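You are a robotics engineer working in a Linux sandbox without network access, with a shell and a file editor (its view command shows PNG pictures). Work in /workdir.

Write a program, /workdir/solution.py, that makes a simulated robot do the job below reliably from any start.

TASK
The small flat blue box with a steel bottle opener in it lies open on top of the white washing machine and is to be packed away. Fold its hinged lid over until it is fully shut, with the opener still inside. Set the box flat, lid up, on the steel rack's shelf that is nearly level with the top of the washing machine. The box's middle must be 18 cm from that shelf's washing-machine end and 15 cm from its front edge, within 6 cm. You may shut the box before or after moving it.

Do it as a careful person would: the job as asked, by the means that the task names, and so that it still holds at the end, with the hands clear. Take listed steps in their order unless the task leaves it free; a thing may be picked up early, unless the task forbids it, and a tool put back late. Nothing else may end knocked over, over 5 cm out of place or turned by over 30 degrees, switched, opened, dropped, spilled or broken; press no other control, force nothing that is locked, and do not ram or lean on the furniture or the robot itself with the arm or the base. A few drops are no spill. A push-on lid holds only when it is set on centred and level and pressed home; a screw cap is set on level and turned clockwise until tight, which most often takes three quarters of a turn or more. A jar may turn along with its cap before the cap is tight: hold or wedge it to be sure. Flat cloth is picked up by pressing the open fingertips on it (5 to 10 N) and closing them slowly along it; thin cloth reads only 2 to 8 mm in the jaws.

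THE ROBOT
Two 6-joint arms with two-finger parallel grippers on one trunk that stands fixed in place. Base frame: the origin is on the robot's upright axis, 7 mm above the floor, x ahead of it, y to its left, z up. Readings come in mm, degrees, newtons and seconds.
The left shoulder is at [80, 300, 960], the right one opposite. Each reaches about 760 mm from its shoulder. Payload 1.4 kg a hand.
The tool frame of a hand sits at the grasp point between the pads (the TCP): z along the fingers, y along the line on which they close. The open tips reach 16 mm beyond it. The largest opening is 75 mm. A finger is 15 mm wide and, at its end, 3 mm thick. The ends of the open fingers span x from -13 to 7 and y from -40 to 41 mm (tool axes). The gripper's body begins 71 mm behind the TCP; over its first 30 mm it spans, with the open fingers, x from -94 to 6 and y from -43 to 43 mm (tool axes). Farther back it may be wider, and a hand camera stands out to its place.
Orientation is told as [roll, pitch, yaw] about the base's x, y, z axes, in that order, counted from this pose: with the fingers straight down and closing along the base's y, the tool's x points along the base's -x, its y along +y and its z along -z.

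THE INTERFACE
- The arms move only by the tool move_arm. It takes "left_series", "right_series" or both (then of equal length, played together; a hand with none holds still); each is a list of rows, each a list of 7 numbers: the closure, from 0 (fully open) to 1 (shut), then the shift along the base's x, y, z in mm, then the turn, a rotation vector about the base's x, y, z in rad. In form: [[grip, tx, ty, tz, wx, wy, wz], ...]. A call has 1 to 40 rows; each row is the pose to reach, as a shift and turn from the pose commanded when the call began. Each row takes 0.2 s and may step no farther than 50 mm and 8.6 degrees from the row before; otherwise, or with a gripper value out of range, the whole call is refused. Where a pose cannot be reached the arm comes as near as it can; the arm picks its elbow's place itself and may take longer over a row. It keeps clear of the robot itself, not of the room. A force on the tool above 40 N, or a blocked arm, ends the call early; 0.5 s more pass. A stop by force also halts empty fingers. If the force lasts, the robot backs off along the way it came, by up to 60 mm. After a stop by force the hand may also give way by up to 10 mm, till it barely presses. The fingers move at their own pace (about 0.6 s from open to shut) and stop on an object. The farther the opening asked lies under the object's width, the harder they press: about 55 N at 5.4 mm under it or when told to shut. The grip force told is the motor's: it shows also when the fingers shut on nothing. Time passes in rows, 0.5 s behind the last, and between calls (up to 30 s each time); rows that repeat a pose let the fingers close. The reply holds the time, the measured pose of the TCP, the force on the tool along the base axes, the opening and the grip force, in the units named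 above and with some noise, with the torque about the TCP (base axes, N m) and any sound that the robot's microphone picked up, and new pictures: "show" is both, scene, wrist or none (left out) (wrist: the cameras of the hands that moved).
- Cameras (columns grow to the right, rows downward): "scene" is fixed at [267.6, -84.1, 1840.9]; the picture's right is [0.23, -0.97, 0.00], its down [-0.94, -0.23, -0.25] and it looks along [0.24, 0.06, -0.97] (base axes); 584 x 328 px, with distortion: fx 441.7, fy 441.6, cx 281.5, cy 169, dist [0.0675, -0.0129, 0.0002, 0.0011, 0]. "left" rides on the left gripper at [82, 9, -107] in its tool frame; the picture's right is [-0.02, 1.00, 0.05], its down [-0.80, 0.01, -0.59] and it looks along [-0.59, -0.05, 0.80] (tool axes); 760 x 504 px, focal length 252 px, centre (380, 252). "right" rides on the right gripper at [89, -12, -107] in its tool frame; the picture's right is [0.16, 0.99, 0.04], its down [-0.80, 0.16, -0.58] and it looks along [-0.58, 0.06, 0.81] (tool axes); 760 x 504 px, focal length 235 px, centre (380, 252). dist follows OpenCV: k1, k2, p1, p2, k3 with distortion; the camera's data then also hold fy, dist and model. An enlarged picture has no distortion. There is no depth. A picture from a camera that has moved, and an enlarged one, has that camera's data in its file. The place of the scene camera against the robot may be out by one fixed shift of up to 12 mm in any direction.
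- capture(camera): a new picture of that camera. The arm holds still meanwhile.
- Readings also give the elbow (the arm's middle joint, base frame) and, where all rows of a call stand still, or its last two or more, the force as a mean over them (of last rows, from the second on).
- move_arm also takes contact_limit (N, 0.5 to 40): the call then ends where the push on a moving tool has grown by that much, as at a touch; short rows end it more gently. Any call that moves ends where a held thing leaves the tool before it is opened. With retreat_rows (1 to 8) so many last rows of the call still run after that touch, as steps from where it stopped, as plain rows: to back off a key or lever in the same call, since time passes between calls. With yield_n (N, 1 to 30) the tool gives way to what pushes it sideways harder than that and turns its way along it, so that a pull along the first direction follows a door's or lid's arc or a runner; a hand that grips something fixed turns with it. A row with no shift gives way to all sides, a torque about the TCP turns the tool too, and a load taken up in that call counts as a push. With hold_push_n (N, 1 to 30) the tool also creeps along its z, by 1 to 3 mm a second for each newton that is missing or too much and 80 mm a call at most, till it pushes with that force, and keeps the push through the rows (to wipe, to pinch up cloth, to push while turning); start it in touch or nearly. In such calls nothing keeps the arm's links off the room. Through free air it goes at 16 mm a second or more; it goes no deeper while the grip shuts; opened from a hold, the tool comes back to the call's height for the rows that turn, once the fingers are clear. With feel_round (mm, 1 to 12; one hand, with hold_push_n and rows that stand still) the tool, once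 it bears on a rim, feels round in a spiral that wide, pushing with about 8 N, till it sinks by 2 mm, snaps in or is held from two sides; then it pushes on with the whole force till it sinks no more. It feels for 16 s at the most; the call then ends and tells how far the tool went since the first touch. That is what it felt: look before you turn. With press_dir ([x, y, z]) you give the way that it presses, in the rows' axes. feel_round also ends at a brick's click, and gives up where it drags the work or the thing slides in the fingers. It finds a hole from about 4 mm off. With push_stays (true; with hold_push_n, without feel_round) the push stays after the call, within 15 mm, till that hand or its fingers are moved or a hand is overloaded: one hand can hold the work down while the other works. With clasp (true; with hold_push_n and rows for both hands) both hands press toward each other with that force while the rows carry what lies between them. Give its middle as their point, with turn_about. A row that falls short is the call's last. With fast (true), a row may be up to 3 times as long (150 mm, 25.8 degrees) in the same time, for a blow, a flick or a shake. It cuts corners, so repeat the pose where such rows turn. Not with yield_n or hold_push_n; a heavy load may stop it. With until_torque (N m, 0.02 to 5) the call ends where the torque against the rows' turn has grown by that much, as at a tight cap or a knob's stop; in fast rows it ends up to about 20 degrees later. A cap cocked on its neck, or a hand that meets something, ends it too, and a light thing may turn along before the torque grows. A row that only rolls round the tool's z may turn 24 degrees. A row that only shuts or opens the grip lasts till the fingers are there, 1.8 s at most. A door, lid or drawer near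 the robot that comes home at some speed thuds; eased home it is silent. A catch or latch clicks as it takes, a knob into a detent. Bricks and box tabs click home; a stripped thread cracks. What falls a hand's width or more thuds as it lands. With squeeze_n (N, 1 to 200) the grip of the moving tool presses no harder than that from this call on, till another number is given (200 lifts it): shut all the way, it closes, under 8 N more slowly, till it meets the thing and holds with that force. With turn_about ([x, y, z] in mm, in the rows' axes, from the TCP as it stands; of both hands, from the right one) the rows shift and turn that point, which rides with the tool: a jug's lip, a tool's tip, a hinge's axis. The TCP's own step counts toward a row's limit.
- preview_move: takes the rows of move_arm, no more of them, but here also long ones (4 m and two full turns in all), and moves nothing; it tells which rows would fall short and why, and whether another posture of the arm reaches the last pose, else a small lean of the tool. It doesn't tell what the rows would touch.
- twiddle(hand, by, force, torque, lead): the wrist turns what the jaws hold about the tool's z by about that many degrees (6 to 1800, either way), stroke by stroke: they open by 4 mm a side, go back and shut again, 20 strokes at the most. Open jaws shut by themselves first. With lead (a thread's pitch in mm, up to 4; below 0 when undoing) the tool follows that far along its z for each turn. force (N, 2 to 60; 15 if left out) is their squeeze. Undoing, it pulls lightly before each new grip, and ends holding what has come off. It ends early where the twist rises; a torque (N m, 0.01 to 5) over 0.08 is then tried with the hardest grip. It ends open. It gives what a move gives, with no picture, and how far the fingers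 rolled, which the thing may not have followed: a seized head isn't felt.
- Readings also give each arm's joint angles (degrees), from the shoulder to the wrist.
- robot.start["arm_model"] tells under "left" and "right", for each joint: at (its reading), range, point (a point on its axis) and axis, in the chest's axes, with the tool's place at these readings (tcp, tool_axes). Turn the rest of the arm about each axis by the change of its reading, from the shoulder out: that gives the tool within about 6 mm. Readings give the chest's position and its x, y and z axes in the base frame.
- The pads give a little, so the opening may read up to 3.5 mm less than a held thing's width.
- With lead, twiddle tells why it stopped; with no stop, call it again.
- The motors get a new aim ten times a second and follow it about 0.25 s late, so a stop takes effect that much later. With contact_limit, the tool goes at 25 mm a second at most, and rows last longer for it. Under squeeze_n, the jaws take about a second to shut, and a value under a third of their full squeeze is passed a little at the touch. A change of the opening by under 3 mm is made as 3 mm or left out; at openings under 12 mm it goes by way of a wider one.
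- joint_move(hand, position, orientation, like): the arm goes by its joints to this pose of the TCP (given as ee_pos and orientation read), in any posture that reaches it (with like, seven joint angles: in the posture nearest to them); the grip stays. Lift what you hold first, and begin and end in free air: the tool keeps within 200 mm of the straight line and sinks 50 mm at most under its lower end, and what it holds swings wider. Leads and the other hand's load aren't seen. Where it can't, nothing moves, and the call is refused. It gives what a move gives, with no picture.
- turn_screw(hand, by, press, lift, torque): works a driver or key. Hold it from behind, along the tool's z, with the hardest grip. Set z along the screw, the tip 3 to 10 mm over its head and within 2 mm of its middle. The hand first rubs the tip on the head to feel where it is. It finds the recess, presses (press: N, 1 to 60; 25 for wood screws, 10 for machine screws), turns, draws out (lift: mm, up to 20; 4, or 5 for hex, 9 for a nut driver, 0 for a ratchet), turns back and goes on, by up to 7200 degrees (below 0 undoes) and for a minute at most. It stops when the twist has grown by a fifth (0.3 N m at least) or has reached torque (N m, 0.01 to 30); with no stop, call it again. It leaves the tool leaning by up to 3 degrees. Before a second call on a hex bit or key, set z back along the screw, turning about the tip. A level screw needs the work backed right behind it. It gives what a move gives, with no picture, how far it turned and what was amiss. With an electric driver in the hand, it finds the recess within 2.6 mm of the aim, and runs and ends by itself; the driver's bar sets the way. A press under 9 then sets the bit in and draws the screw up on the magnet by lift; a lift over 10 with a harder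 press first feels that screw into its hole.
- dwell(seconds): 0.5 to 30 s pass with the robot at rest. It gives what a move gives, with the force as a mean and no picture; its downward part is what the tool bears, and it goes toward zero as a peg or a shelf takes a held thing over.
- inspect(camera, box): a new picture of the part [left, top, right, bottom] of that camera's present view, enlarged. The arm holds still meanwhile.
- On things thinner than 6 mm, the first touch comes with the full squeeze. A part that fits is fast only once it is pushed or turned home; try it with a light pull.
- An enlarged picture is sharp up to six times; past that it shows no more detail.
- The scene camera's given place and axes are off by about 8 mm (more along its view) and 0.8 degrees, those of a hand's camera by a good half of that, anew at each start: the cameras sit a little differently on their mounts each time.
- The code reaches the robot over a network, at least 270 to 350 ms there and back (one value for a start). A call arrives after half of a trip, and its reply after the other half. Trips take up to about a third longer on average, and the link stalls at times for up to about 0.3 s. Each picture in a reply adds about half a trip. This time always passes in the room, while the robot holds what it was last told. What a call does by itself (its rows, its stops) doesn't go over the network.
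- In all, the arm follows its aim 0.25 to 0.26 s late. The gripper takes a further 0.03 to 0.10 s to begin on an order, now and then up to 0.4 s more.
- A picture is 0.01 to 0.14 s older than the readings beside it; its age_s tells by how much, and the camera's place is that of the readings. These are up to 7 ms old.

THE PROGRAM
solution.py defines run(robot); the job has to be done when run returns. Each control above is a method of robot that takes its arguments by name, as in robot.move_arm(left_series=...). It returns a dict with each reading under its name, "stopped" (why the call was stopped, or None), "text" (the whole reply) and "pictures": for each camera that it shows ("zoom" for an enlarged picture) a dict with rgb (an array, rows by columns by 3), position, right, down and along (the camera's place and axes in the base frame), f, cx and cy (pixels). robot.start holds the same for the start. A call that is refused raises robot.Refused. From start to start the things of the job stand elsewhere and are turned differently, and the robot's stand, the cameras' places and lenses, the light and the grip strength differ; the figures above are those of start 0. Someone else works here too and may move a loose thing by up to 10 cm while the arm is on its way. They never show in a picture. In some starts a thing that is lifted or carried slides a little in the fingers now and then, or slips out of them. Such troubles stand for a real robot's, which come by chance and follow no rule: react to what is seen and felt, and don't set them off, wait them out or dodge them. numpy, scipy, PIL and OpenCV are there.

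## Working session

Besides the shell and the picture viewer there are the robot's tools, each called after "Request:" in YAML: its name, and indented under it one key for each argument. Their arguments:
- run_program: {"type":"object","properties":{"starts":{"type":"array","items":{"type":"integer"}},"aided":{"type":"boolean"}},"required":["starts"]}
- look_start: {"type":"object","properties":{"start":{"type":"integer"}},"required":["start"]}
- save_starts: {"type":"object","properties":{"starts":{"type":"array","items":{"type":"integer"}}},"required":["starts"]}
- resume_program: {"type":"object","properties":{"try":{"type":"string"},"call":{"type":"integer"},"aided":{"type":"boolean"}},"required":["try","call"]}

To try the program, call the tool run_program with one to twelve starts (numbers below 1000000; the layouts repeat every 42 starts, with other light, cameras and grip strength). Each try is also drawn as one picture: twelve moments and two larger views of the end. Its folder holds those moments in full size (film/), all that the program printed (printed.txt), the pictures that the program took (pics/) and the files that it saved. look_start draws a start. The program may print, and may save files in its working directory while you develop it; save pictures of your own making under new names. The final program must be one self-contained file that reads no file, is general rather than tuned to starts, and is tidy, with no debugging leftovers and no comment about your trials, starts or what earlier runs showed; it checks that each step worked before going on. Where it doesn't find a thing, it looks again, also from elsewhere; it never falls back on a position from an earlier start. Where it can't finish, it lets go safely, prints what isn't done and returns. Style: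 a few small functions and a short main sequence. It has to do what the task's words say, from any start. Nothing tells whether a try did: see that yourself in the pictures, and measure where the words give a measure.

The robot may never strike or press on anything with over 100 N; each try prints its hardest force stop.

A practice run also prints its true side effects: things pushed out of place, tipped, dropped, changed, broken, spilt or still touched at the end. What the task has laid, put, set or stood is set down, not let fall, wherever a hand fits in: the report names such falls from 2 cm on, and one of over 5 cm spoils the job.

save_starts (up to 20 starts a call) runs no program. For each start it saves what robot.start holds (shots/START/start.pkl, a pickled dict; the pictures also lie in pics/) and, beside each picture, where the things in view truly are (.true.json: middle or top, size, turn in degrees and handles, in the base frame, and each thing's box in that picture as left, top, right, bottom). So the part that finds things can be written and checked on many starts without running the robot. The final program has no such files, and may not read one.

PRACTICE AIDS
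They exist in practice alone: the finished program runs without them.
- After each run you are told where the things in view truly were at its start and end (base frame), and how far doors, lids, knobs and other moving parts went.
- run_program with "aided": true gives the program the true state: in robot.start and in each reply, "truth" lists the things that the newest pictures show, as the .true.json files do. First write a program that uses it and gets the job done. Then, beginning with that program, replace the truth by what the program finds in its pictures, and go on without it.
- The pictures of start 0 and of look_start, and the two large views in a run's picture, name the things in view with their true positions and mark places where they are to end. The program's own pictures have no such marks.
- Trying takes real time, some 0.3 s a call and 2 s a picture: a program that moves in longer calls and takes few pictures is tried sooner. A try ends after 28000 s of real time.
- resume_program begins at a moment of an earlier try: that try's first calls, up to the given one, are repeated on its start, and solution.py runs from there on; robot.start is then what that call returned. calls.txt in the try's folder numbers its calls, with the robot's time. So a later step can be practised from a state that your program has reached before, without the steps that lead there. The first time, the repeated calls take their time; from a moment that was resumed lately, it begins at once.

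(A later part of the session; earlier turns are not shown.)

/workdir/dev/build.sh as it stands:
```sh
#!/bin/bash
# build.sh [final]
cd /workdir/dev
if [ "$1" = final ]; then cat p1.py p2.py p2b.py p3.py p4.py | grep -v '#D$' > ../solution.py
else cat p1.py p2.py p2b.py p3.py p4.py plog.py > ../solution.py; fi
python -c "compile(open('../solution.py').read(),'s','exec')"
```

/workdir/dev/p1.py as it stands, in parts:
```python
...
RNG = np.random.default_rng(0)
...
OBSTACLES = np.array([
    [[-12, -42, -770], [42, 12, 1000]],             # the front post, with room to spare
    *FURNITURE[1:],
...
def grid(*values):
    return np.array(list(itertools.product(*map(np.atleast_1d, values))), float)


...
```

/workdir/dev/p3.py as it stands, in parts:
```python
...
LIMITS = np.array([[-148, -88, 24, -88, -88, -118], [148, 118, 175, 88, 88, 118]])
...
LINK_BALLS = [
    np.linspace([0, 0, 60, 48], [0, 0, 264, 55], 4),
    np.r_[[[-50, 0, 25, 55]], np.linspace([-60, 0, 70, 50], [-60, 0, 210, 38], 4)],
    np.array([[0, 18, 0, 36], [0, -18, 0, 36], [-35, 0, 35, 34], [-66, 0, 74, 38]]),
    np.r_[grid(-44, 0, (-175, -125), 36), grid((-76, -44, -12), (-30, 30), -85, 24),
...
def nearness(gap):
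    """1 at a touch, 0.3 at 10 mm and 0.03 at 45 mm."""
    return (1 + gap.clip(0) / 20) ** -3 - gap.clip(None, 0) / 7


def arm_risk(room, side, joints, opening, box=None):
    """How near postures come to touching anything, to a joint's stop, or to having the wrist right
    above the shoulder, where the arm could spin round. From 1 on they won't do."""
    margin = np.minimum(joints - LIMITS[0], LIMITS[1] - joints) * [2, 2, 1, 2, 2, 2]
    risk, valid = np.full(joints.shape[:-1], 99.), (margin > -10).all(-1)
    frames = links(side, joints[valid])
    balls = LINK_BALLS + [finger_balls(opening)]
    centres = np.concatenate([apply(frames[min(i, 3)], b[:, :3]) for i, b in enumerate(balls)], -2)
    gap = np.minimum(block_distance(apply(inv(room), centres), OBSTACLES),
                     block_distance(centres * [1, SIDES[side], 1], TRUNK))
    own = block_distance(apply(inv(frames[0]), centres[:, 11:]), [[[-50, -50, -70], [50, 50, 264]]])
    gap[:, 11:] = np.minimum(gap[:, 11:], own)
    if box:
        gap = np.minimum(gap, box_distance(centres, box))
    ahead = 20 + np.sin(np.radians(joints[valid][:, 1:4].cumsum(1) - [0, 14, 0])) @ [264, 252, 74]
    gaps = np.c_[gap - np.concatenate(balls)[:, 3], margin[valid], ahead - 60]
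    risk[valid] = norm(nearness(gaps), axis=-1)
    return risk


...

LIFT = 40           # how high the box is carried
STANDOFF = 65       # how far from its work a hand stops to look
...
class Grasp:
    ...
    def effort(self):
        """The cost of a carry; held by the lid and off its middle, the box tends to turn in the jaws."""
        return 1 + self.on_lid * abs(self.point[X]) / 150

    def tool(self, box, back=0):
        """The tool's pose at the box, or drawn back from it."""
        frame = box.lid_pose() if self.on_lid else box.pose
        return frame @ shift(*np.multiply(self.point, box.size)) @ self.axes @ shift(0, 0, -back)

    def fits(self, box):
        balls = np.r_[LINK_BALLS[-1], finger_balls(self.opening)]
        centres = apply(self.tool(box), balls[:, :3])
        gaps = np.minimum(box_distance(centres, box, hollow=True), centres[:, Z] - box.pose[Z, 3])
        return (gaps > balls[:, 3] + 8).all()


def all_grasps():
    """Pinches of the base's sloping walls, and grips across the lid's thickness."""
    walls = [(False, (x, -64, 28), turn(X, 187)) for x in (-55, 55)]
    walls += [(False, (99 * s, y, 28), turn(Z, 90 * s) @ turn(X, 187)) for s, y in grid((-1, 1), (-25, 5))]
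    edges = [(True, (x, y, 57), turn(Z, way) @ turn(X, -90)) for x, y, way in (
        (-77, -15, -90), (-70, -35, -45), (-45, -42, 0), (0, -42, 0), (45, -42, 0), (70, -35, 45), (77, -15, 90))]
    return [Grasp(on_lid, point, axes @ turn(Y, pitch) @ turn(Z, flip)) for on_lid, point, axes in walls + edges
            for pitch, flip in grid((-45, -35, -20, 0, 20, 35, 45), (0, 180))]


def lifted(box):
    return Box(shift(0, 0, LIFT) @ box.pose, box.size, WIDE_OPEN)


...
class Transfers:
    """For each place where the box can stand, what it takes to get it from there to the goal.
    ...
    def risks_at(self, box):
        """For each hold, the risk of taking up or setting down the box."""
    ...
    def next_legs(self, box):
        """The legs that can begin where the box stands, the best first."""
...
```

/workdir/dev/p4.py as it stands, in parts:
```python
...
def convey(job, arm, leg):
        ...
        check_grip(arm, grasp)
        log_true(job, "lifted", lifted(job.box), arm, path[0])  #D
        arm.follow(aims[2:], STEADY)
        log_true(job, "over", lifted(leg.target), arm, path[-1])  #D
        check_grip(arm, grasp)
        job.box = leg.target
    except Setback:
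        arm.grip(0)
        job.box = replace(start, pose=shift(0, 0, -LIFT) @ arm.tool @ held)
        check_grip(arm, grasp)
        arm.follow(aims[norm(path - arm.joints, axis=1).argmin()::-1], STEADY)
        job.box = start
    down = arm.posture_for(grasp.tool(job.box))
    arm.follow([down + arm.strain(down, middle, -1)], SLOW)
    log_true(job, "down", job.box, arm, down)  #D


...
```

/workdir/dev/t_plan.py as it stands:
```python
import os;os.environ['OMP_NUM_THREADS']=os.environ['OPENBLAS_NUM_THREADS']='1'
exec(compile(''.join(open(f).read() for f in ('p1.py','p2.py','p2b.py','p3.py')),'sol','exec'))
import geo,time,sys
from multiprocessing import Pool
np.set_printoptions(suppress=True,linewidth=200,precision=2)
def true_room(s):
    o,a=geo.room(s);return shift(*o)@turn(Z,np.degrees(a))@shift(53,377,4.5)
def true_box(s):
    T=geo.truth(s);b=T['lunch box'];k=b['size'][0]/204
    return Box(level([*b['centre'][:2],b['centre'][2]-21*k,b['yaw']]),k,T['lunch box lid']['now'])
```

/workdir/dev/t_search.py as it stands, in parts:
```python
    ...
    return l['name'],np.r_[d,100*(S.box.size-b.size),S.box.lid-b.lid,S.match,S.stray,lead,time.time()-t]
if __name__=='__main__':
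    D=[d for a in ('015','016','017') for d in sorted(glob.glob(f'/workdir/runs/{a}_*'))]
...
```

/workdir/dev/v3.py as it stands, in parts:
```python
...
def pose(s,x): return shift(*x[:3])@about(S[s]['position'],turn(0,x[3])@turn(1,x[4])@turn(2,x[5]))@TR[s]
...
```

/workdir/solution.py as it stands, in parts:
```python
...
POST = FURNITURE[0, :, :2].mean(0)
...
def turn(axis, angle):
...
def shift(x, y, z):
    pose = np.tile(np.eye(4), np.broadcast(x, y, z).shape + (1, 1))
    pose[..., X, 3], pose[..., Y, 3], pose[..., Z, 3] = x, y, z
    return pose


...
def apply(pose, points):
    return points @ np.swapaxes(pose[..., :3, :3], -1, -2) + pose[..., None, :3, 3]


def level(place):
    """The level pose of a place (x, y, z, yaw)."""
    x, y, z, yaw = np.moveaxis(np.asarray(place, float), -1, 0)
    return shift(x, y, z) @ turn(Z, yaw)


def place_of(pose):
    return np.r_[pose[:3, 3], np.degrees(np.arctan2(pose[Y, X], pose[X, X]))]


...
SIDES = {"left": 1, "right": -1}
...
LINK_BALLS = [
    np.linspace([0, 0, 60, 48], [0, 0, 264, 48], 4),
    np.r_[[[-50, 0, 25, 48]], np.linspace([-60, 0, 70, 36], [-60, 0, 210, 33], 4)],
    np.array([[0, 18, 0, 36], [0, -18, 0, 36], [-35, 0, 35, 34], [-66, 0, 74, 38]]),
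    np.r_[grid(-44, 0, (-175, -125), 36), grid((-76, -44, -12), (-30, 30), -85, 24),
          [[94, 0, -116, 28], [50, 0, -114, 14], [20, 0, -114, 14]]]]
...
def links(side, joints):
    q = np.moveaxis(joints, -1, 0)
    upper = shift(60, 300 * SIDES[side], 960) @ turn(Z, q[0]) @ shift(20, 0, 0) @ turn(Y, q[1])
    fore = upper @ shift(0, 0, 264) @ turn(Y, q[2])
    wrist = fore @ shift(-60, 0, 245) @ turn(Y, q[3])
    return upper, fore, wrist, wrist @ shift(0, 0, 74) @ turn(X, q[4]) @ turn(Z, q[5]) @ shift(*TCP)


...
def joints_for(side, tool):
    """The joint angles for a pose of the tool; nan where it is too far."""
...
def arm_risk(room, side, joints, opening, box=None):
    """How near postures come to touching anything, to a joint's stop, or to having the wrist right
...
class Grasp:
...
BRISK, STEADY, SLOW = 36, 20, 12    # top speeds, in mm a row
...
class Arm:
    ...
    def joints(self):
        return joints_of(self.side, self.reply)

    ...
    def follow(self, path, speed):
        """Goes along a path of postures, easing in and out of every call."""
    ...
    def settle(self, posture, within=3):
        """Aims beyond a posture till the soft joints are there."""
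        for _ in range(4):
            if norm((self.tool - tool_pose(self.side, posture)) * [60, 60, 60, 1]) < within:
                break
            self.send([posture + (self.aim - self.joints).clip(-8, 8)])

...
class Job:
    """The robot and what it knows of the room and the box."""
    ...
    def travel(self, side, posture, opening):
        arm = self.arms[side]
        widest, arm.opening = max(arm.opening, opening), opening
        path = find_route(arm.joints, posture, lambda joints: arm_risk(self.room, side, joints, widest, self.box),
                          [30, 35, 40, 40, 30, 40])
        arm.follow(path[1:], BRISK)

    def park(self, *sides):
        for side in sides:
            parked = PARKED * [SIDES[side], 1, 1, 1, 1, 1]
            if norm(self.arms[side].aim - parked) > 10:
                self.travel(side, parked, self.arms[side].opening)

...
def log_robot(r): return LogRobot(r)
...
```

```bash
cd /workdir/dev
python - <<'E'
from t_plan import *
room=true_room(12);print(place_of(room));P=apply(room,np.r_[POST,0][None])[0]-[60,300,0];b=np.degrees(np.arctan2(P[1],P[0]));print(b,norm(P[:2]))
for q in ([5,120,-40,0,0],[15,110,-40,0,0],[30,100,-40,0,0],[42,90,-50,0,0],[60,70,-50,0,0],[80,50,-55,0,0]):
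    print(q,[arm_risk(room,'left',np.array([[b+d,*q]]),0,true_box(12)).round(2) for d in (-24,24)], [apply(inv(room)@f,np.zeros((1,3)))[0].round() for f in links('left',np.array([b,*q]))][1:])
E
cat > probe1.py <<'E'

def run(robot):
    robot = log_robot(robot)
    job = Job(robot); room = job.room = level(ROOM); arm = job.arms["left"]
    job.park("right")
    P = apply(room, np.r_[POST, 0][None])[0] - [60, 300, 0]; b = np.degrees(np.arctan2(P[1], P[0]))
    out = []
    tip = [joints_for("left", shift(*apply(room, np.array([[15, -15, z]]))[0]) @ turn(Z, b) @ turn(Y, 160) @ turn(Z, 0))[1:] for z in (120, 200)]
    for sign in (-1, 1):
        for q in tip + [[5,120,-40,0,0],[15,110,-40,0,0],[30,100,-40,0,0],[42,90,-50,0,0],[60,70,-50,0,0],[80,50,-55,0,0]]:
            try:
                job.travel("left", np.r_[b + sign * 26, q], 0)
                arm.settle(np.r_[b + sign * 26, q])
                base = arm.aim.copy()
                for d in np.arange(21, 0, -1.):
                    base[0] = b + sign * d
                    arm.follow([base], SLOW)
                    if abs(arm.joints[0] - base[0]) > 2.0: break
                print(sign, arm.joints.round(1).tolist(), round(arm.joints[0] - base[0], 1), [l for l in arm.reply["text"].splitlines() if "leant" in l])
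                out.append((sign, arm.joints))
                base[0] = b + sign * 26
                arm.follow([base], SLOW)
            except Setback as e: print(sign, q, e)
    pickle.dump(out, open("probe.pkl", "wb"))
E
./build.sh; python -c "
from t_plan import *
print('ROOM =',place_of(true_room(12)).tolist())" >> ../solution.py; cat probe1.py >> ../solution.py
```

```text
[289.86 271.15 774.81  47.12]
-6.377976416213056 252.62505782466374
[5, 120, -40, 0, 0] [array([0.14]), array([0.15])] [array([-110.,  153.,  448.]), array([ 30., -35., 357.]), array([ 175., -231.,  334.])]
[15, 110, -40, 0, 0] [array([0.12]), array([0.16])] [array([-83., 117., 440.]), array([ 57., -72., 349.]), array([ 202., -267.,  326.])]
[30, 100, -40, 0, 0] [array([0.17]), array([0.22])] [array([-45.,  66., 414.]), array([  90., -116.,  302.]), array([ 233., -309.,  258.])]
[42, 90, -50, 0, 0] [array([0.22]), array([0.29])] [array([-18.,  30., 381.]), array([ 114., -149.,  262.]), array([ 259., -345.,  252.])]
[60, 70, -50, 0, 0] [array([1.96]), array([2.05])] [array([ 13., -12., 317.]), array([ 147., -194.,  206.]), array([ 293., -390.,  204.])]
[80, 50, -55, 0, 0] [array([13.15]), array([14.23])] [array([ 31., -37., 231.]), array([ 166., -219.,  120.]), array([ 311., -415.,  139.])]
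```

```bash
cd /workdir/dev && cat > probe1.py <<'E'

def run(robot):
    robot = log_robot(robot)
    job = Job(robot); room = job.room = level(ROOM)
    out = []
    for side, other in (("left", "right"), ("right", "left")):
      arm = job.arms[side]; job.park(other)
      P = apply(room, np.r_[POST, 0][None])[0] - [60, 300 * SIDES[side], 0]; b = np.degrees(np.arctan2(P[1], P[0]))
      Q = [[5,120,-40,0,0],[15,110,-40,0,0],[30,100,-40,0,0],[42,90,-50,0,0],[58,55,-35,0,0],[75,32,-20,0,0]]; far, step = 26, 1
      if side == "right":
        Q = [joints_for(side, shift(*apply(room, np.array([[15, -15, z]]))[0]) @ turn(Z, b) @ turn(Y, 110))[1:] for z in (280, 430)]; far, step = 8, .5
      for sign in (-1, 1):
        for q in Q:
            try:
                job.travel(side, np.r_[b + sign * far, q], 0)
                arm.settle(np.r_[b + sign * far, q])
                base = arm.aim.copy()
                for d in np.arange(far * .75, 0, -step):
                    base[0] = b + sign * d
                    arm.follow([base], SLOW)
                    if abs(arm.joints[0] - base[0]) > 2.0: break
                print(side, sign, arm.joints.round(1).tolist(), round(arm.joints[0] - base[0], 1), [l for l in arm.reply["text"].splitlines() if "leant" in l])
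                out.append((side, sign, arm.joints))
                base[0] = b + sign * far
                arm.follow([base], SLOW)
            except Setback as e: print(sign, q, e)
    pickle.dump(out, open("probe.pkl", "wb"))
E
./build.sh; python -c "
from t_plan import *
print('ROOM =',place_of(true_room(12)).tolist())" >> ../solution.py; cat probe1.py >> ../solution.py
```

```text
(no output)
```

Request:
run_program:
  starts: [12]
  aided: true

```text
start 12: the program crashed; ended at 113 s after 31 calls; force stops 0; side effects: none; picture: runs/018_start12/film.png
truly, at the start (base frame, mm): lunch box middle [573.0, 222.0, 865.0], turned -109.0 degrees; lunch box lid middle [643.0, 198.0, 965.0], turned to 75.0 degrees (shut 0.0, open 105.0); bottle opener middle [545.0, 231.0, 850.0], turned -109.0 degrees; washing machine soap drawer middle [453.0, 158.0, 764.0], slid to 0.0 (shut 0.0, open 200.0); washing machine program dial middle [523.0, -32.0, 770.0], turned to 0.0 degrees (shut 0.0, open 315.0); washing machine start button middle [719.0, -203.0, 754.0], slid to -0.0 (shut 0.0, open 2.0)
truly, at the end (base frame, mm): lunch box middle [573.0, 222.0, 865.0], turned -109.0 degrees; lunch box lid middle [643.0, 198.0, 965.0], turned to 75.0 degrees (shut 0.0, open 105.0); washing machine program dial middle [523.0, -32.0, 770.0], turned to 0.0 degrees (shut 0.0, open 315.0); glasses case middle [925.0, 182.0, 864.0], turned -65.0 degrees; bottle opener middle [545.0, 231.0, 850.0], turned -109.0 degrees; washing machine soap drawer middle [453.0, 158.0, 764.0], slid to 0.0 (shut 0.0, open 200.0)
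truly, parts that move: lunch box lid turns from 0 (shut) to 105 (open) degrees: 75 at the start, 75 to 75 on the way, 75 at the end; washing machine soap drawer slides from 0 (shut) to 200 (open) mm: 0 at the start, 0 to 0 on the way, 0 at the end; washing machine program dial turns from 0 (shut) to 315 (open) degrees: 0 at the start, 0 to 0 on the way, 0 at the end; washing machine start button slides from 0 (shut) to 2 (open) mm: -0 at the start, -0 to -0 on the way, -0 at the end; tumble dryer water tank slides from 0 (shut) to 200 (open) mm: 0 at the start, 0 to 0 on the way, 0 at the end
-1 [5, 120, -40, 0, 0] there is no clear way for the arm
-1 [15, 110, -40, 0, 0] there is no clear way for the arm
left -1 [-24.5, 30.3, 100.2, -40.2, 0.1, -0.3] -2.6 ['the left forearm leant on something, up to 16 N']
left -1 [-24.2, 42.4, 89.8, -50.3, -0.0, 0.2] -2.3 ['the left forearm leant on something, up to 11 N']
left -1 [-27.2, 58.2, 54.9, -35.3, -0.2, 0.1] -2.3 ['the left forearm leant on something, up to 11 N']
left -1 [-24.5, 76.1, 31.5, -19.9, 0.1, 0.3] -2.6 ['the left forearm leant on something, up to 12 N']
1 [5, 120, -40, 0, 0] there is no clear way for the arm
1 [15, 110, -40, 0, 0] there is no clear way for the arm
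1 [30, 100, -40, 0, 0] there is no clear way for the arm
1 [42, 90, -50, 0, 0] there is no clear way for the arm
1 [58, 55, -35, 0, 0] there is no clear way for the arm
1 [75, 32, -20, 0, 0] there is no clear way for the arm
Traceback (most recent call last):
  File "solution.py", line 1127, in run
    arm = job.arms[side]; job.park(other)
                          ~~~~~~~~^^^^^^^
  File "solution.py", line 864, in park
    self.travel(side, parked, self.arms[side].opening)
    ~~~~~~~~~~~^^^^^^^^^^^^^^^^^^^^^^^^^^^^^^^^^^^^^^^
  File "solution.py", line 856, in travel
    path = find_route(arm.joints, posture, lambda joints: arm_risk(self.room, side, joints, widest, self.box),
  File "solution.py", line 666, in find_route
    raise Setback("there is no clear way for the arm")
<run_path>.Setback: there is no clear way for the arm
```

```bash
cd /workdir/dev && python - <<'E'
s=open('probe1.py').read()
s=s.replace('(("left", "right"), ("right", "left"))','(("right", "left"), ("left", "right"))')
s=s.replace("Q = [[5,120,-40,0,0],[15,110,-40,0,0],[30,100,-40,0,0],[42,90,-50,0,0],[58,55,-35,0,0],[75,32,-20,0,0]]; far, step = 26, 1","Q = [[30,100,-40,0,0],[15,110,-40,0,0],[3,122,-40,0,0],[-10,130,-40,0,0],[50,70,-40,0,0],[58,55,-35,0,0],[66,42,-25,0,0],[90,25,-45,0,0]]; far, step = 30, 1")
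s=s.replace("    out = []\n","    out = []\n    LINK_BALLS[0][:, 3] = 42; LINK_BALLS[1][:, 3] = 30\n")
open('probe1.py','w').write(s)
E
./build.sh; python -c "
from t_plan import *
print('ROOM =',place_of(true_room(12)).tolist())" >> ../solution.py; cat probe1.py >> ../solution.py
```

```text
(no output)
```

Request:
run_program:
  starts: [12]
  aided: true

```text
start 12: the program crashed; ended at 53 s after 17 calls; force stops 0; side effects: none; picture: runs/019_start12/film.png
truly, at the start (base frame, mm): lunch box middle [573.0, 222.0, 865.0], turned -109.0 degrees; lunch box lid middle [643.0, 198.0, 965.0], turned to 75.0 degrees (shut 0.0, open 105.0); bottle opener middle [545.0, 231.0, 850.0], turned -109.0 degrees; washing machine soap drawer middle [453.0, 158.0, 764.0], slid to 0.0 (shut 0.0, open 200.0); washing machine program dial middle [523.0, -32.0, 770.0], turned to 0.0 degrees (shut 0.0, open 315.0); washing machine start button middle [719.0, -203.0, 754.0], slid to -0.0 (shut 0.0, open 2.0)
truly, at the end (base frame, mm): lunch box middle [573.0, 222.0, 865.0], turned -109.0 degrees; lunch box lid middle [643.0, 198.0, 965.0], turned to 75.0 degrees (shut 0.0, open 105.0); bottle opener middle [545.0, 231.0, 850.0], turned -109.0 degrees; washing machine soap drawer middle [453.0, 158.0, 764.0], slid to 0.0 (shut 0.0, open 200.0); washing machine program dial middle [523.0, -32.0, 770.0], turned to 0.0 degrees (shut 0.0, open 315.0)
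truly, parts that move: lunch box lid turns from 0 (shut) to 105 (open) degrees: 75 at the start, 75 to 75 on the way, 75 at the end; washing machine soap drawer slides from 0 (shut) to 200 (open) mm: 0 at the start, 0 to 0 on the way, 0 at the end; washing machine program dial turns from 0 (shut) to 315 (open) degrees: 0 at the start, 0 to 0 on the way, 0 at the end; washing machine start button slides from 0 (shut) to 2 (open) mm: -0 at the start, -0 to -0 on the way, -0 at the end
right -1 [64.1, 32.4, 72.3, 5.5, 1.2, 0.0] -1.7 []
Traceback (most recent call last):
  File "solution.py", line 1136, in run
    job.travel(side, np.r_[b + sign * far, q], 0)
    ~~~~~~~~~~^^^^^^^^^^^^^^^^^^^^^^^^^^^^^^^^^^^
  File "solution.py", line 856, in travel
    path = find_route(arm.joints, posture, lambda joints: arm_risk(self.room, side, joints, widest, self.box),
  File "solution.py", line 660, in find_route
    path = along(shortest_way(np.r_[ends, nodes], risk_of, spread), np.linspace(0, 1, 40), spread)
                 ~~~~~~~~~~~~^^^^^^^^^^^^^^^^^^^^^^^^^^^^^^^^^^^^^
  File "solution.py", line 634, in shortest_way
    chain.append(after[chain[-1]])
                 ~~~~~^^^^^^^^^^^
IndexError: index -9999 is out of bounds for axis 0 with size 2
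```

```bash
cd /workdir/dev && sed -i 's/(("right", "left"), ("left", "right"))/(("left", "right"),)/' probe1.py && ./build.sh; python -c "
from t_plan import *
print('ROOM =',place_of(true_room(12)).tolist())" >> ../solution.py; cat probe1.py >> ../solution.py
```

```text
(no output)
```

Request:
run_program:
  starts: [12]
  aided: true

```text
start 12: the program ran to its end; ended at 211 s after 84 calls; force stops 0; side effects: none; picture: runs/020_start12/film.png
truly, at the start (base frame, mm): lunch box middle [573.0, 222.0, 865.0], turned -109.0 degrees; lunch box lid middle [643.0, 198.0, 965.0], turned to 75.0 degrees (shut 0.0, open 105.0); bottle opener middle [545.0, 231.0, 850.0], turned -109.0 degrees; washing machine soap drawer middle [453.0, 158.0, 764.0], slid to 0.0 (shut 0.0, open 200.0); washing machine program dial middle [523.0, -32.0, 770.0], turned to 0.0 degrees (shut 0.0, open 315.0); washing machine start button middle [719.0, -203.0, 754.0], slid to -0.0 (shut 0.0, open 2.0)
truly, at the end (base frame, mm): lunch box middle [573.0, 222.0, 865.0], turned -109.0 degrees; lunch box lid middle [643.0, 198.0, 965.0], turned to 75.0 degrees (shut 0.0, open 105.0); washing machine soap drawer middle [453.0, 158.0, 764.0], slid to 0.0 (shut 0.0, open 200.0); bottle opener middle [545.0, 231.0, 850.0], turned -109.0 degrees
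truly, parts that move: lunch box lid turns from 0 (shut) to 105 (open) degrees: 75 at the start, 75 to 75 on the way, 75 at the end; washing machine soap drawer slides from 0 (shut) to 200 (open) mm: 0 at the start, 0 to 0 on the way, 0 at the end; washing machine program dial turns from 0 (shut) to 315 (open) degrees: 0 at the start, 0 to 0 on the way, 0 at the end; washing machine start button slides from 0 (shut) to 2 (open) mm: -0 at the start, -0 to -0 on the way, -0 at the end; tumble dryer water tank slides from 0 (shut) to 200 (open) mm: 0 at the start, 0 to 0 on the way, 0 at the end
-1 [30, 100, -40, 0, 0] there is no clear way for the arm
left -1 [-21.9, 15.6, 110.0, -40.2, -0.2, -0.5] -2.0 ['the left forearm leant on something, up to 10 N']
left -1 [-20.1, 3.0, 121.6, -39.5, 0.5, 0.5] -2.2 ['the left forearm leant on something, up to 11 N']
left -1 [-17.5, -9.6, 129.7, -39.8, -0.0, 0.2] -2.6 ['the left forearm leant on something, up to 13 N']
left -1 [-26.3, 50.7, 69.1, -40.5, 0.2, -0.1] -2.4 ['the left forearm leant on something, up to 14 N']
left -1 [-27.2, 58.6, 54.3, -34.5, -0.1, 0.2] -2.3 ['the left forearm leant on something, up to 15 N']
left -1 [-26.3, 67.3, 41.4, -24.8, -0.0, 0.1] -2.4 ['the left forearm leant on something, up to 12 N']
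left -1 [-36.6, 90.7, 23.9, -45.0, 0.9, -3.8] -7.7 []
1 [30, 100, -40, 0, 0] there is no clear way for the arm
1 [15, 110, -40, 0, 0] there is no clear way for the arm
1 [3, 122, -40, 0, 0] there is no clear way for the arm
1 [-10, 130, -40, 0, 0] there is no clear way for the arm
1 [50, 70, -40, 0, 0] there is no clear way for the arm
1 [58, 55, -35, 0, 0] there is no clear way for the arm
1 [66, 42, -25, 0, 0] there is no clear way for the arm
1 [90, 25, -45, 0, 0] there is no clear way for the arm
```

```bash
cd /workdir/dev
python - <<'E'
s=open('p3.py').read()
old=s[s.index("    np.linspace([0, 0, 60, 48]"):s.index("    np.array([[0, 18, 0, 36]")]
new='''    np.r_[grid(0, 0, (60, 130), 48), grid(0, (-14, 14), 195, 42), grid(0, (-32, 32), 264, 43)],
    np.r_[grid(-55, (-22, 22), 50, 43), grid(-60, (-15, 15), 110, 41), grid(-60, (-9, 9), (160, 210), 38)],
'''
s=s.replace(old,new).replace("centres[:, 11:]","centres[:, 16:]").replace("gap[:, 11:] = np.minimum(gap[:, 11:], own)","gap[:, 16:] = np.minimum(gap[:, 16:], own)")
s=s.replace("norm(nearness(gaps), axis=-1)","norm(nearness(gaps), 3, axis=-1)")
open('p3.py','w').write(s)
s=open('p1.py').read()
s=s.replace("[[-12, -42, -770], [42, 12, 1000]],             #","[[-5, -35, -770], [35, 5, 1000]],               #")
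open('p1.py','w').write(s)
E
cat > t_e.py <<'E'
from t_plan import *
room=true_room(12)
for q in ([-21.9, 15.6, 110.0, -40.2,0,0],[-20.1, 3.0, 121.6, -39.5, 0.5, 0.5],[-17.5, -9.6, 129.7, -39.8, -0.0, 0.2],[-26.3, 50.7, 69.1, -40.5, 0.2, -0.1],[-27.2, 58.6, 54.3, -34.5, -0.1, 0.2],[-24.5, 30.3, 100.2, -40.2, 0.1, -0.3],[-24.2, 42.4, 89.8, -50.3, -0.0, 0.2],[-24.5, 76.1, 31.5, -19.9, 0.1, 0.3],[-36.6, 90.7, 23.9, -45.0, 0.9, -3.8]):
    print([arm_risk(room,'left',np.array([q])-[d,0,0,0,0,0],0)[0].round(2).item() for d in (0,2,4,8)])
Q=RNG.uniform(*LIMITS,size=(200000,6));Q[:,0]=-6;Q=Q[arm_risk(room,'left',Q,44)<.1]
R=np.max([arm_risk(room,'left',np.c_[np.full(len(Q),a),Q[:,1:]],44) for a in range(-45,46,10)],0)
print(len(Q),(R<.1).sum(),(R<.3).sum());i=np.argsort(R)[:16];print(np.c_[Q[i],R[i]*100].round())
E
python t_e.py; python t_plan2.py 12 41 6 16 38 1 13 32 36
```

```text
[1.94, 0.71, 0.3, 0.1]
[3.56, 2.17, 0.87, 0.16]
[3.82, 2.41, 1.31, 0.26]
[2.06, 1.02, 0.4, 0.11]
[2.36, 1.16, 0.39, 0.1]
[1.76, 0.74, 0.31, 0.09]
[2.49, 1.19, 0.49, 0.14]
[5.34, 3.78, 0.97, 0.91]
[2.63, 2.39, 1.18, 1.02]
524 7 79
[[  -6.  -21.   72.  -36.    3.   92.    7.]
 [  -6.  -51.  131.   64.   69.  -47.    8.]
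 [  -6.  -24.   76.  -31.  -14.  104.    9.]
 [  -6.  -56.  138.   49.  -73.   55.    9.]
 [  -6.  -13.   56.  -30.  -60.   86.    9.]
 [  -6.  -20.   68.  -26.   -7.  105.    9.]
 [  -6.  -45.  124.   70.  -53.   36.   10.]
 [  -6.  -45.  119.   72.  -32.   35.   10.]
 [  -6.   -9.   51.  -41.  -70. -102.   10.]
 [  -6.  -52.  133.   53.  -66.   60.   10.]
 [  -6.  -19.   67.  -30.  -56. -101.   10.]
 [  -6.  -59.  139.   45.  -57.   49.   11.]
 [  -6.  -63.  144.   18.  -70.   51.   11.]
 [  -6.   -8.   53.  -67.  -23.   76.   11.]
 [  -6.  -12.   59.  -60.  -74.  -67.   11.]
 [  -6.  -54.  129.   50.  -60.   22.   11.]]
12 NO CARRY (4s)
41 | #0 4.9 l lid a0.1 b0.1 x24 [30,-330,70,30] | #0 3.7 l lid a0.3 b0.1 x30 [165,-195,70,60] | #0 2.2 l lid a0.1 b0.2 x150 [150,155,0,105] shut 0.2 (6s)
6 | #0 3.4 l wall a0.1 b0.1 x58 [75,-195,70,-90] | #0 1.9 l lid a0.2 b0.1 x75 [150,155,0,-30] shut 0.1 (5s)
16 | #0 2.9 l wall a0.3 b0.1 x90 [120,-150,70,-45] | #0 1.3 l lid a0.2 b0.1 x120 [150,155,0,-15] shut 0.1 (5s)
38 | #0 3.1 l wall a0.2 b0.1 x72 [165,-150,70,-30] | #0 1.7 l lid a0.4 b0.1 x150 [150,155,0,0] shut 0.1 (5s)
1 | #0 2.9 l wall a0.1 b0.1 x112 [165,-150,70,-30] | #0 1.5 l lid a0.4 b0.1 x150 [150,155,0,0] shut 0.1 (5s)
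13 | #0 2.1 r lid a0.1 b0.1 x86 [150,155,0,-120] shut 0.4 (4s)
32 | #0 2.2 r lid a0.1 b0.1 x141 [150,155,0,-135] shut 0.5 (5s)
36 | #0 2.1 r lid a0.4 b0.1 x135 [135,140,0,-150] shut 0.2 (5s)
```

```bash
cd /workdir/dev && cat > t_e.py <<'E'
from t_plan import *
for s in (12,41):
    room,box=true_room(s),replace(true_box(s),lid=105);T=Transfers(room,box.size)
    print(s,place_of(room),place_of(inv(room)@box.pose))
    r=T.risks_at(box)
    P=np.array([place_of(inv(room)@p) for p in T.boxes.pose]);M=P[:,2]>30
    for i in np.argsort(r.min(1))[:12]:
        side,g=T.grips[i];k=r[i].argmin();ok=M&(T.risks[i,k]<1)
        print(side,g.on_lid,np.array(g.point),r[i],ok.sum(),np.unique(P[ok,3].round()).astype(int))
    for lim in (2.5,4,9): print(lim,(M&(T.to_go<lim)).sum(),np.unique(P[M&(T.to_go<lim),3].round()).astype(int))
    print(T.to_go[:24])
E
python t_e.py
```

```text
12 [289.86 271.15 774.81  47.12] [ 156.67 -240.91   68.78 -156.12]
left False [ 55 -64  28] [1.95  inf] 31 [-180 -165  150  165]
left False [ 99. -25.  28.] [2.67  inf] 67 [-180 -165 -150 -135 -120 -105  165]
left False [ 99. -25.  28.] [2.73  inf] 61 [-180 -165 -150 -135 -120 -105  165]
left False [99.  5. 28.] [3.01  inf] 60 [-180 -165 -150 -135 -120 -105  165]
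left False [99.  5. 28.] [3.82  inf] 56 [-180 -165 -150 -135 -120 -105  150  165]
left False [ 55 -64  28] [4.05  inf] 25 [-180 -165 -150  150  165]
left False [ 99. -25.  28.] [4.13  inf] 46 [-180 -165 -150 -135 -120  135  150  165]
left False [99.  5. 28.] [4.31  inf] 41 [-180 -165 -150 -135 -120  135  150  165]
left False [-99. -25.  28.] [ inf 4.68] 37 [-180 -165 -150 -135 -120 -105]
left False [ 55 -64  28] [4.95  inf] 38 [-180 -165 -150 -135 -120 -105]
left False [-99.   5.  28.] [ inf 5.25] 21 [-165 -150 -135 -120 -105  -90]
left False [-99. -25.  28.] [ inf 5.34] 24 [-165 -150 -135 -120 -105  -90]
2.5 198 [-180 -165 -150 -135 -120 -105  -90  -75  -60  -45  -30  -15    0   15   45   60   75   90  105  120  135  150  165]
4 547 [-180 -165 -150 -135 -120 -105  -90  -75  -60  -45  -30  -15    0   15   30   45   60   75   90  105  120  135  150  165]
9 602 [-180 -165 -150 -135 -120 -105  -90  -75  -60  -45  -30  -15    0   15   30   45   60   75   90  105  120  135  150  165]
[0.39 0.23 0.22 0.21 0.22 0.28 0.29 0.22 0.2  0.13 0.09 0.09 0.09 0.09 0.09 0.09 0.09 0.19 0.6  0.42 0.69 0.63 1.89 0.7 ]
41 [281.59 365.02 771.48  49.92] [  54.92 -264.08   68.45   82.08]
left True [  0 -42  57] [0.03  inf] 69 [ 15  30  45  60  75  90 105 120 135]
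left True [-45 -42  57] [0.04  inf] 72 [ 15  30  45  60  75  90 105 120]
left True [ 45 -42  57] [0.07  inf] 65 [ 30  45  60  75  90 105 120 135]
left True [  0 -42  57] [0.08  inf] 79 [ 45  60  75  90 105 120 135 150]
left True [ 70 -35  57] [0.08  inf] 47 [ 30  45  60  75  90 105 120]
left True [  0 -42  57] [0.26  inf] 96 [ 45  60  75  90 105 120 135 150 165]
left True [ 45 -42  57] [0.28  inf] 82 [ 60  75  90 105 120 135 150 165]
left True [ 70 -35  57] [0.4 inf] 71 [ 45  60  75  90 105 120 135 150]
left True [ 70 -35  57] [0.41  inf] 32 [ 15  30  45  60  75  90 105]
left True [ 45 -42  57] [0.97  inf] 95 [ 75  90 105 120 135 150 165]
left True [ 45 -42  57] [1.3 inf] 28 [15 30 45 60 75 90]
left True [ 70 -35  57] [2.46  inf] 97 [ 90 105 120 135 150 165]
2.5 74 [-90 -75 -60 -45 -30 -15  45  60  75  90]
4 346 [-180 -165 -150 -135 -120 -105  -90  -75  -60  -45  -30  -15    0   15   30   45   60   75   90  105  150  165]
9 606 [-180 -165 -150 -135 -120 -105  -90  -75  -60  -45  -30  -15    0   15   30   45   60   75   90  105  120  135  150  165]
[1.56 0.63 0.47 0.4  0.41 0.42 0.57 0.38 0.24 0.17 0.13 0.1  0.1  0.1  0.1  0.1  0.1  0.1  0.14 0.22 0.24 0.5  0.82 1.46]
```

```bash
cd /workdir/dev && python - <<'E'
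s=open('p3.py').read()
old=s[s.index("    walls = [(False"):s.index("    return [Grasp(on_lid")]
new='''    walls = [(False, (x * s, y, 28), turn(Z, way * s) @ turn(X, 187)) for s in (-1, 1)
             for x, y, way in ((55, -64, 0), (92, -57, 45), (99, -25, 90), (99, 5, 90))]
    edges = [(True, (x, y, 57), turn(Z, way) @ turn(X, -90)) for x, y, way in (
        (-77, -15, -90), (-70, -35, -45), (-45, -42, 0), (0, -42, 0), (45, -42, 0), (70, -35, 45), (77, -15, 90))]
'''
s=s.replace(old,new)
open('p3.py','w').write(s)
E
cat > t_f.py <<'E'
from t_plan import *
room,box=true_room(12),replace(true_box(12),lid=105)
for g in all_grasps():
  for side in SIDES:
    q=joints_for(side,np.array([g.tool(box),g.tool(box,65),g.tool(lifted(box))]));r=arm_risk(room,side,q,g.opening)
    if (side=='right' and not np.isnan(q[0]).any()) or r.max()<1.5: print(side,g.on_lid,np.array(g.point),g.fits(box),q[0].round(),r)
E
python t_f.py
```

```text
right False [ 55 -64  28] True [ 47.  68.  33.  35. -12. -22.] [ 0.34  0.05 99.  ]
left False [ 55 -64  28] False [-33.  51.  75.  62. -45.  70.] [0.71 0.13 0.13]
right False [ 55 -64  28] False [ 43.  54.  74.   9. -15. 155.] [99. 99. 99.]
left False [ 55 -64  28] False [-31.  45.  79.  57. -36.  75.] [0.27 0.08 0.18]
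right False [ 55 -64  28] False [ 44.  57.  60.  28. -10. 154.] [99. 99. 99.]
left False [ 55 -64  28] False [-27.  39.  82.  54. -21.  81.] [0.94 0.23 1.02]
right True [ 70 -35  57] True [  27.   77.   44.  -31.  -44. -165.] [99. 99. 99.]
right True [ 70 -35  57] True [  26.   74.   39.   -9.  -47. -175.] [99. 99. 99.]
right True [ 77 -15  57] False [ 27.  98.  19. -66. -28.  38.] [ 7.46 12.87  1.66]
right True [ 77 -15  57] False [ 26.  80.  43. -58. -37.  31.] [5.23 8.3  0.29]
right True [ 77 -15  57] False [ 25.  75.  34. -18. -46.  15.] [0.66 0.64 0.87]
right True [ 77 -15  57] True [  26.   77.   50.  -36.  -45. -165.] [99. 99. 99.]
right True [ 77 -15  57] True [ 25.  75.  32.  13. -48. 173.] [99. 99. 99.]
```

```bash
cd /workdir/dev && python - <<'E'
s=open('p3.py').read()
s=s.replace("LIFT = 40           # how high the box is carried","LIFT = shift(-15, 0, 40)    # from standing to being carried")
s=s.replace("shift(0, 0, LIFT) @ box.pose","LIFT @ box.pose")
open('p3.py','w').write(s)
s=open('p4.py').read()
s=s.replace("shift(0, 0, -LIFT) @ arm.tool","inv(LIFT) @ arm.tool")
open('p4.py','w').write(s)
E
cat > t_cov.py <<'E'
from t_plan import *
def one(s):
    room,box=true_room(s),replace(true_box(s),lid=105);T=Transfers(room,box.size);rng=np.random.default_rng(s);out=[]
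    for k in range(11):
        a=rng.uniform(0,7);b=replace(box,pose=box.pose@level(np.r_[rng.uniform(40,100)*np.array([np.cos(a),np.sin(a)]),0,rng.uniform(-20,20)]*(k>0)))
        L=T.next_legs(b)
        R={id(g):r.min() for (sd,g),r in zip(T.grips,T.risks_at(b))}
        out.append([min([R[id(l.grasp)] for l in L if c or abs(l.grasp.point[0])!=92],default=9) for c in (0,1)])
    return np.array(out)
if __name__=='__main__':
    A=np.array(Pool(2).map(one,range(42)))
    print([(s,A[s,0].round(2).tolist()) for s in range(42) if A[s,0,0]>.2]);print((A[:,1:]>.5).mean((0,1)),(A[:,1:]>1.2).mean((0,1)));print([(s,(A[s,1:]>.5).sum(0).tolist()) for s in range(42) if (A[s]>.5).any()])
E
time python t_cov.py
```

```text
[(12, [0.34, 0.34])]
[0.01 0.01] [0.01 0.01]
[(6, [1, 1]), (12, [2, 2]), (23, [1, 1]), (41, [1, 1])]
real	2m58.393s
user	5m10.233s
sys	0m1.279s
```

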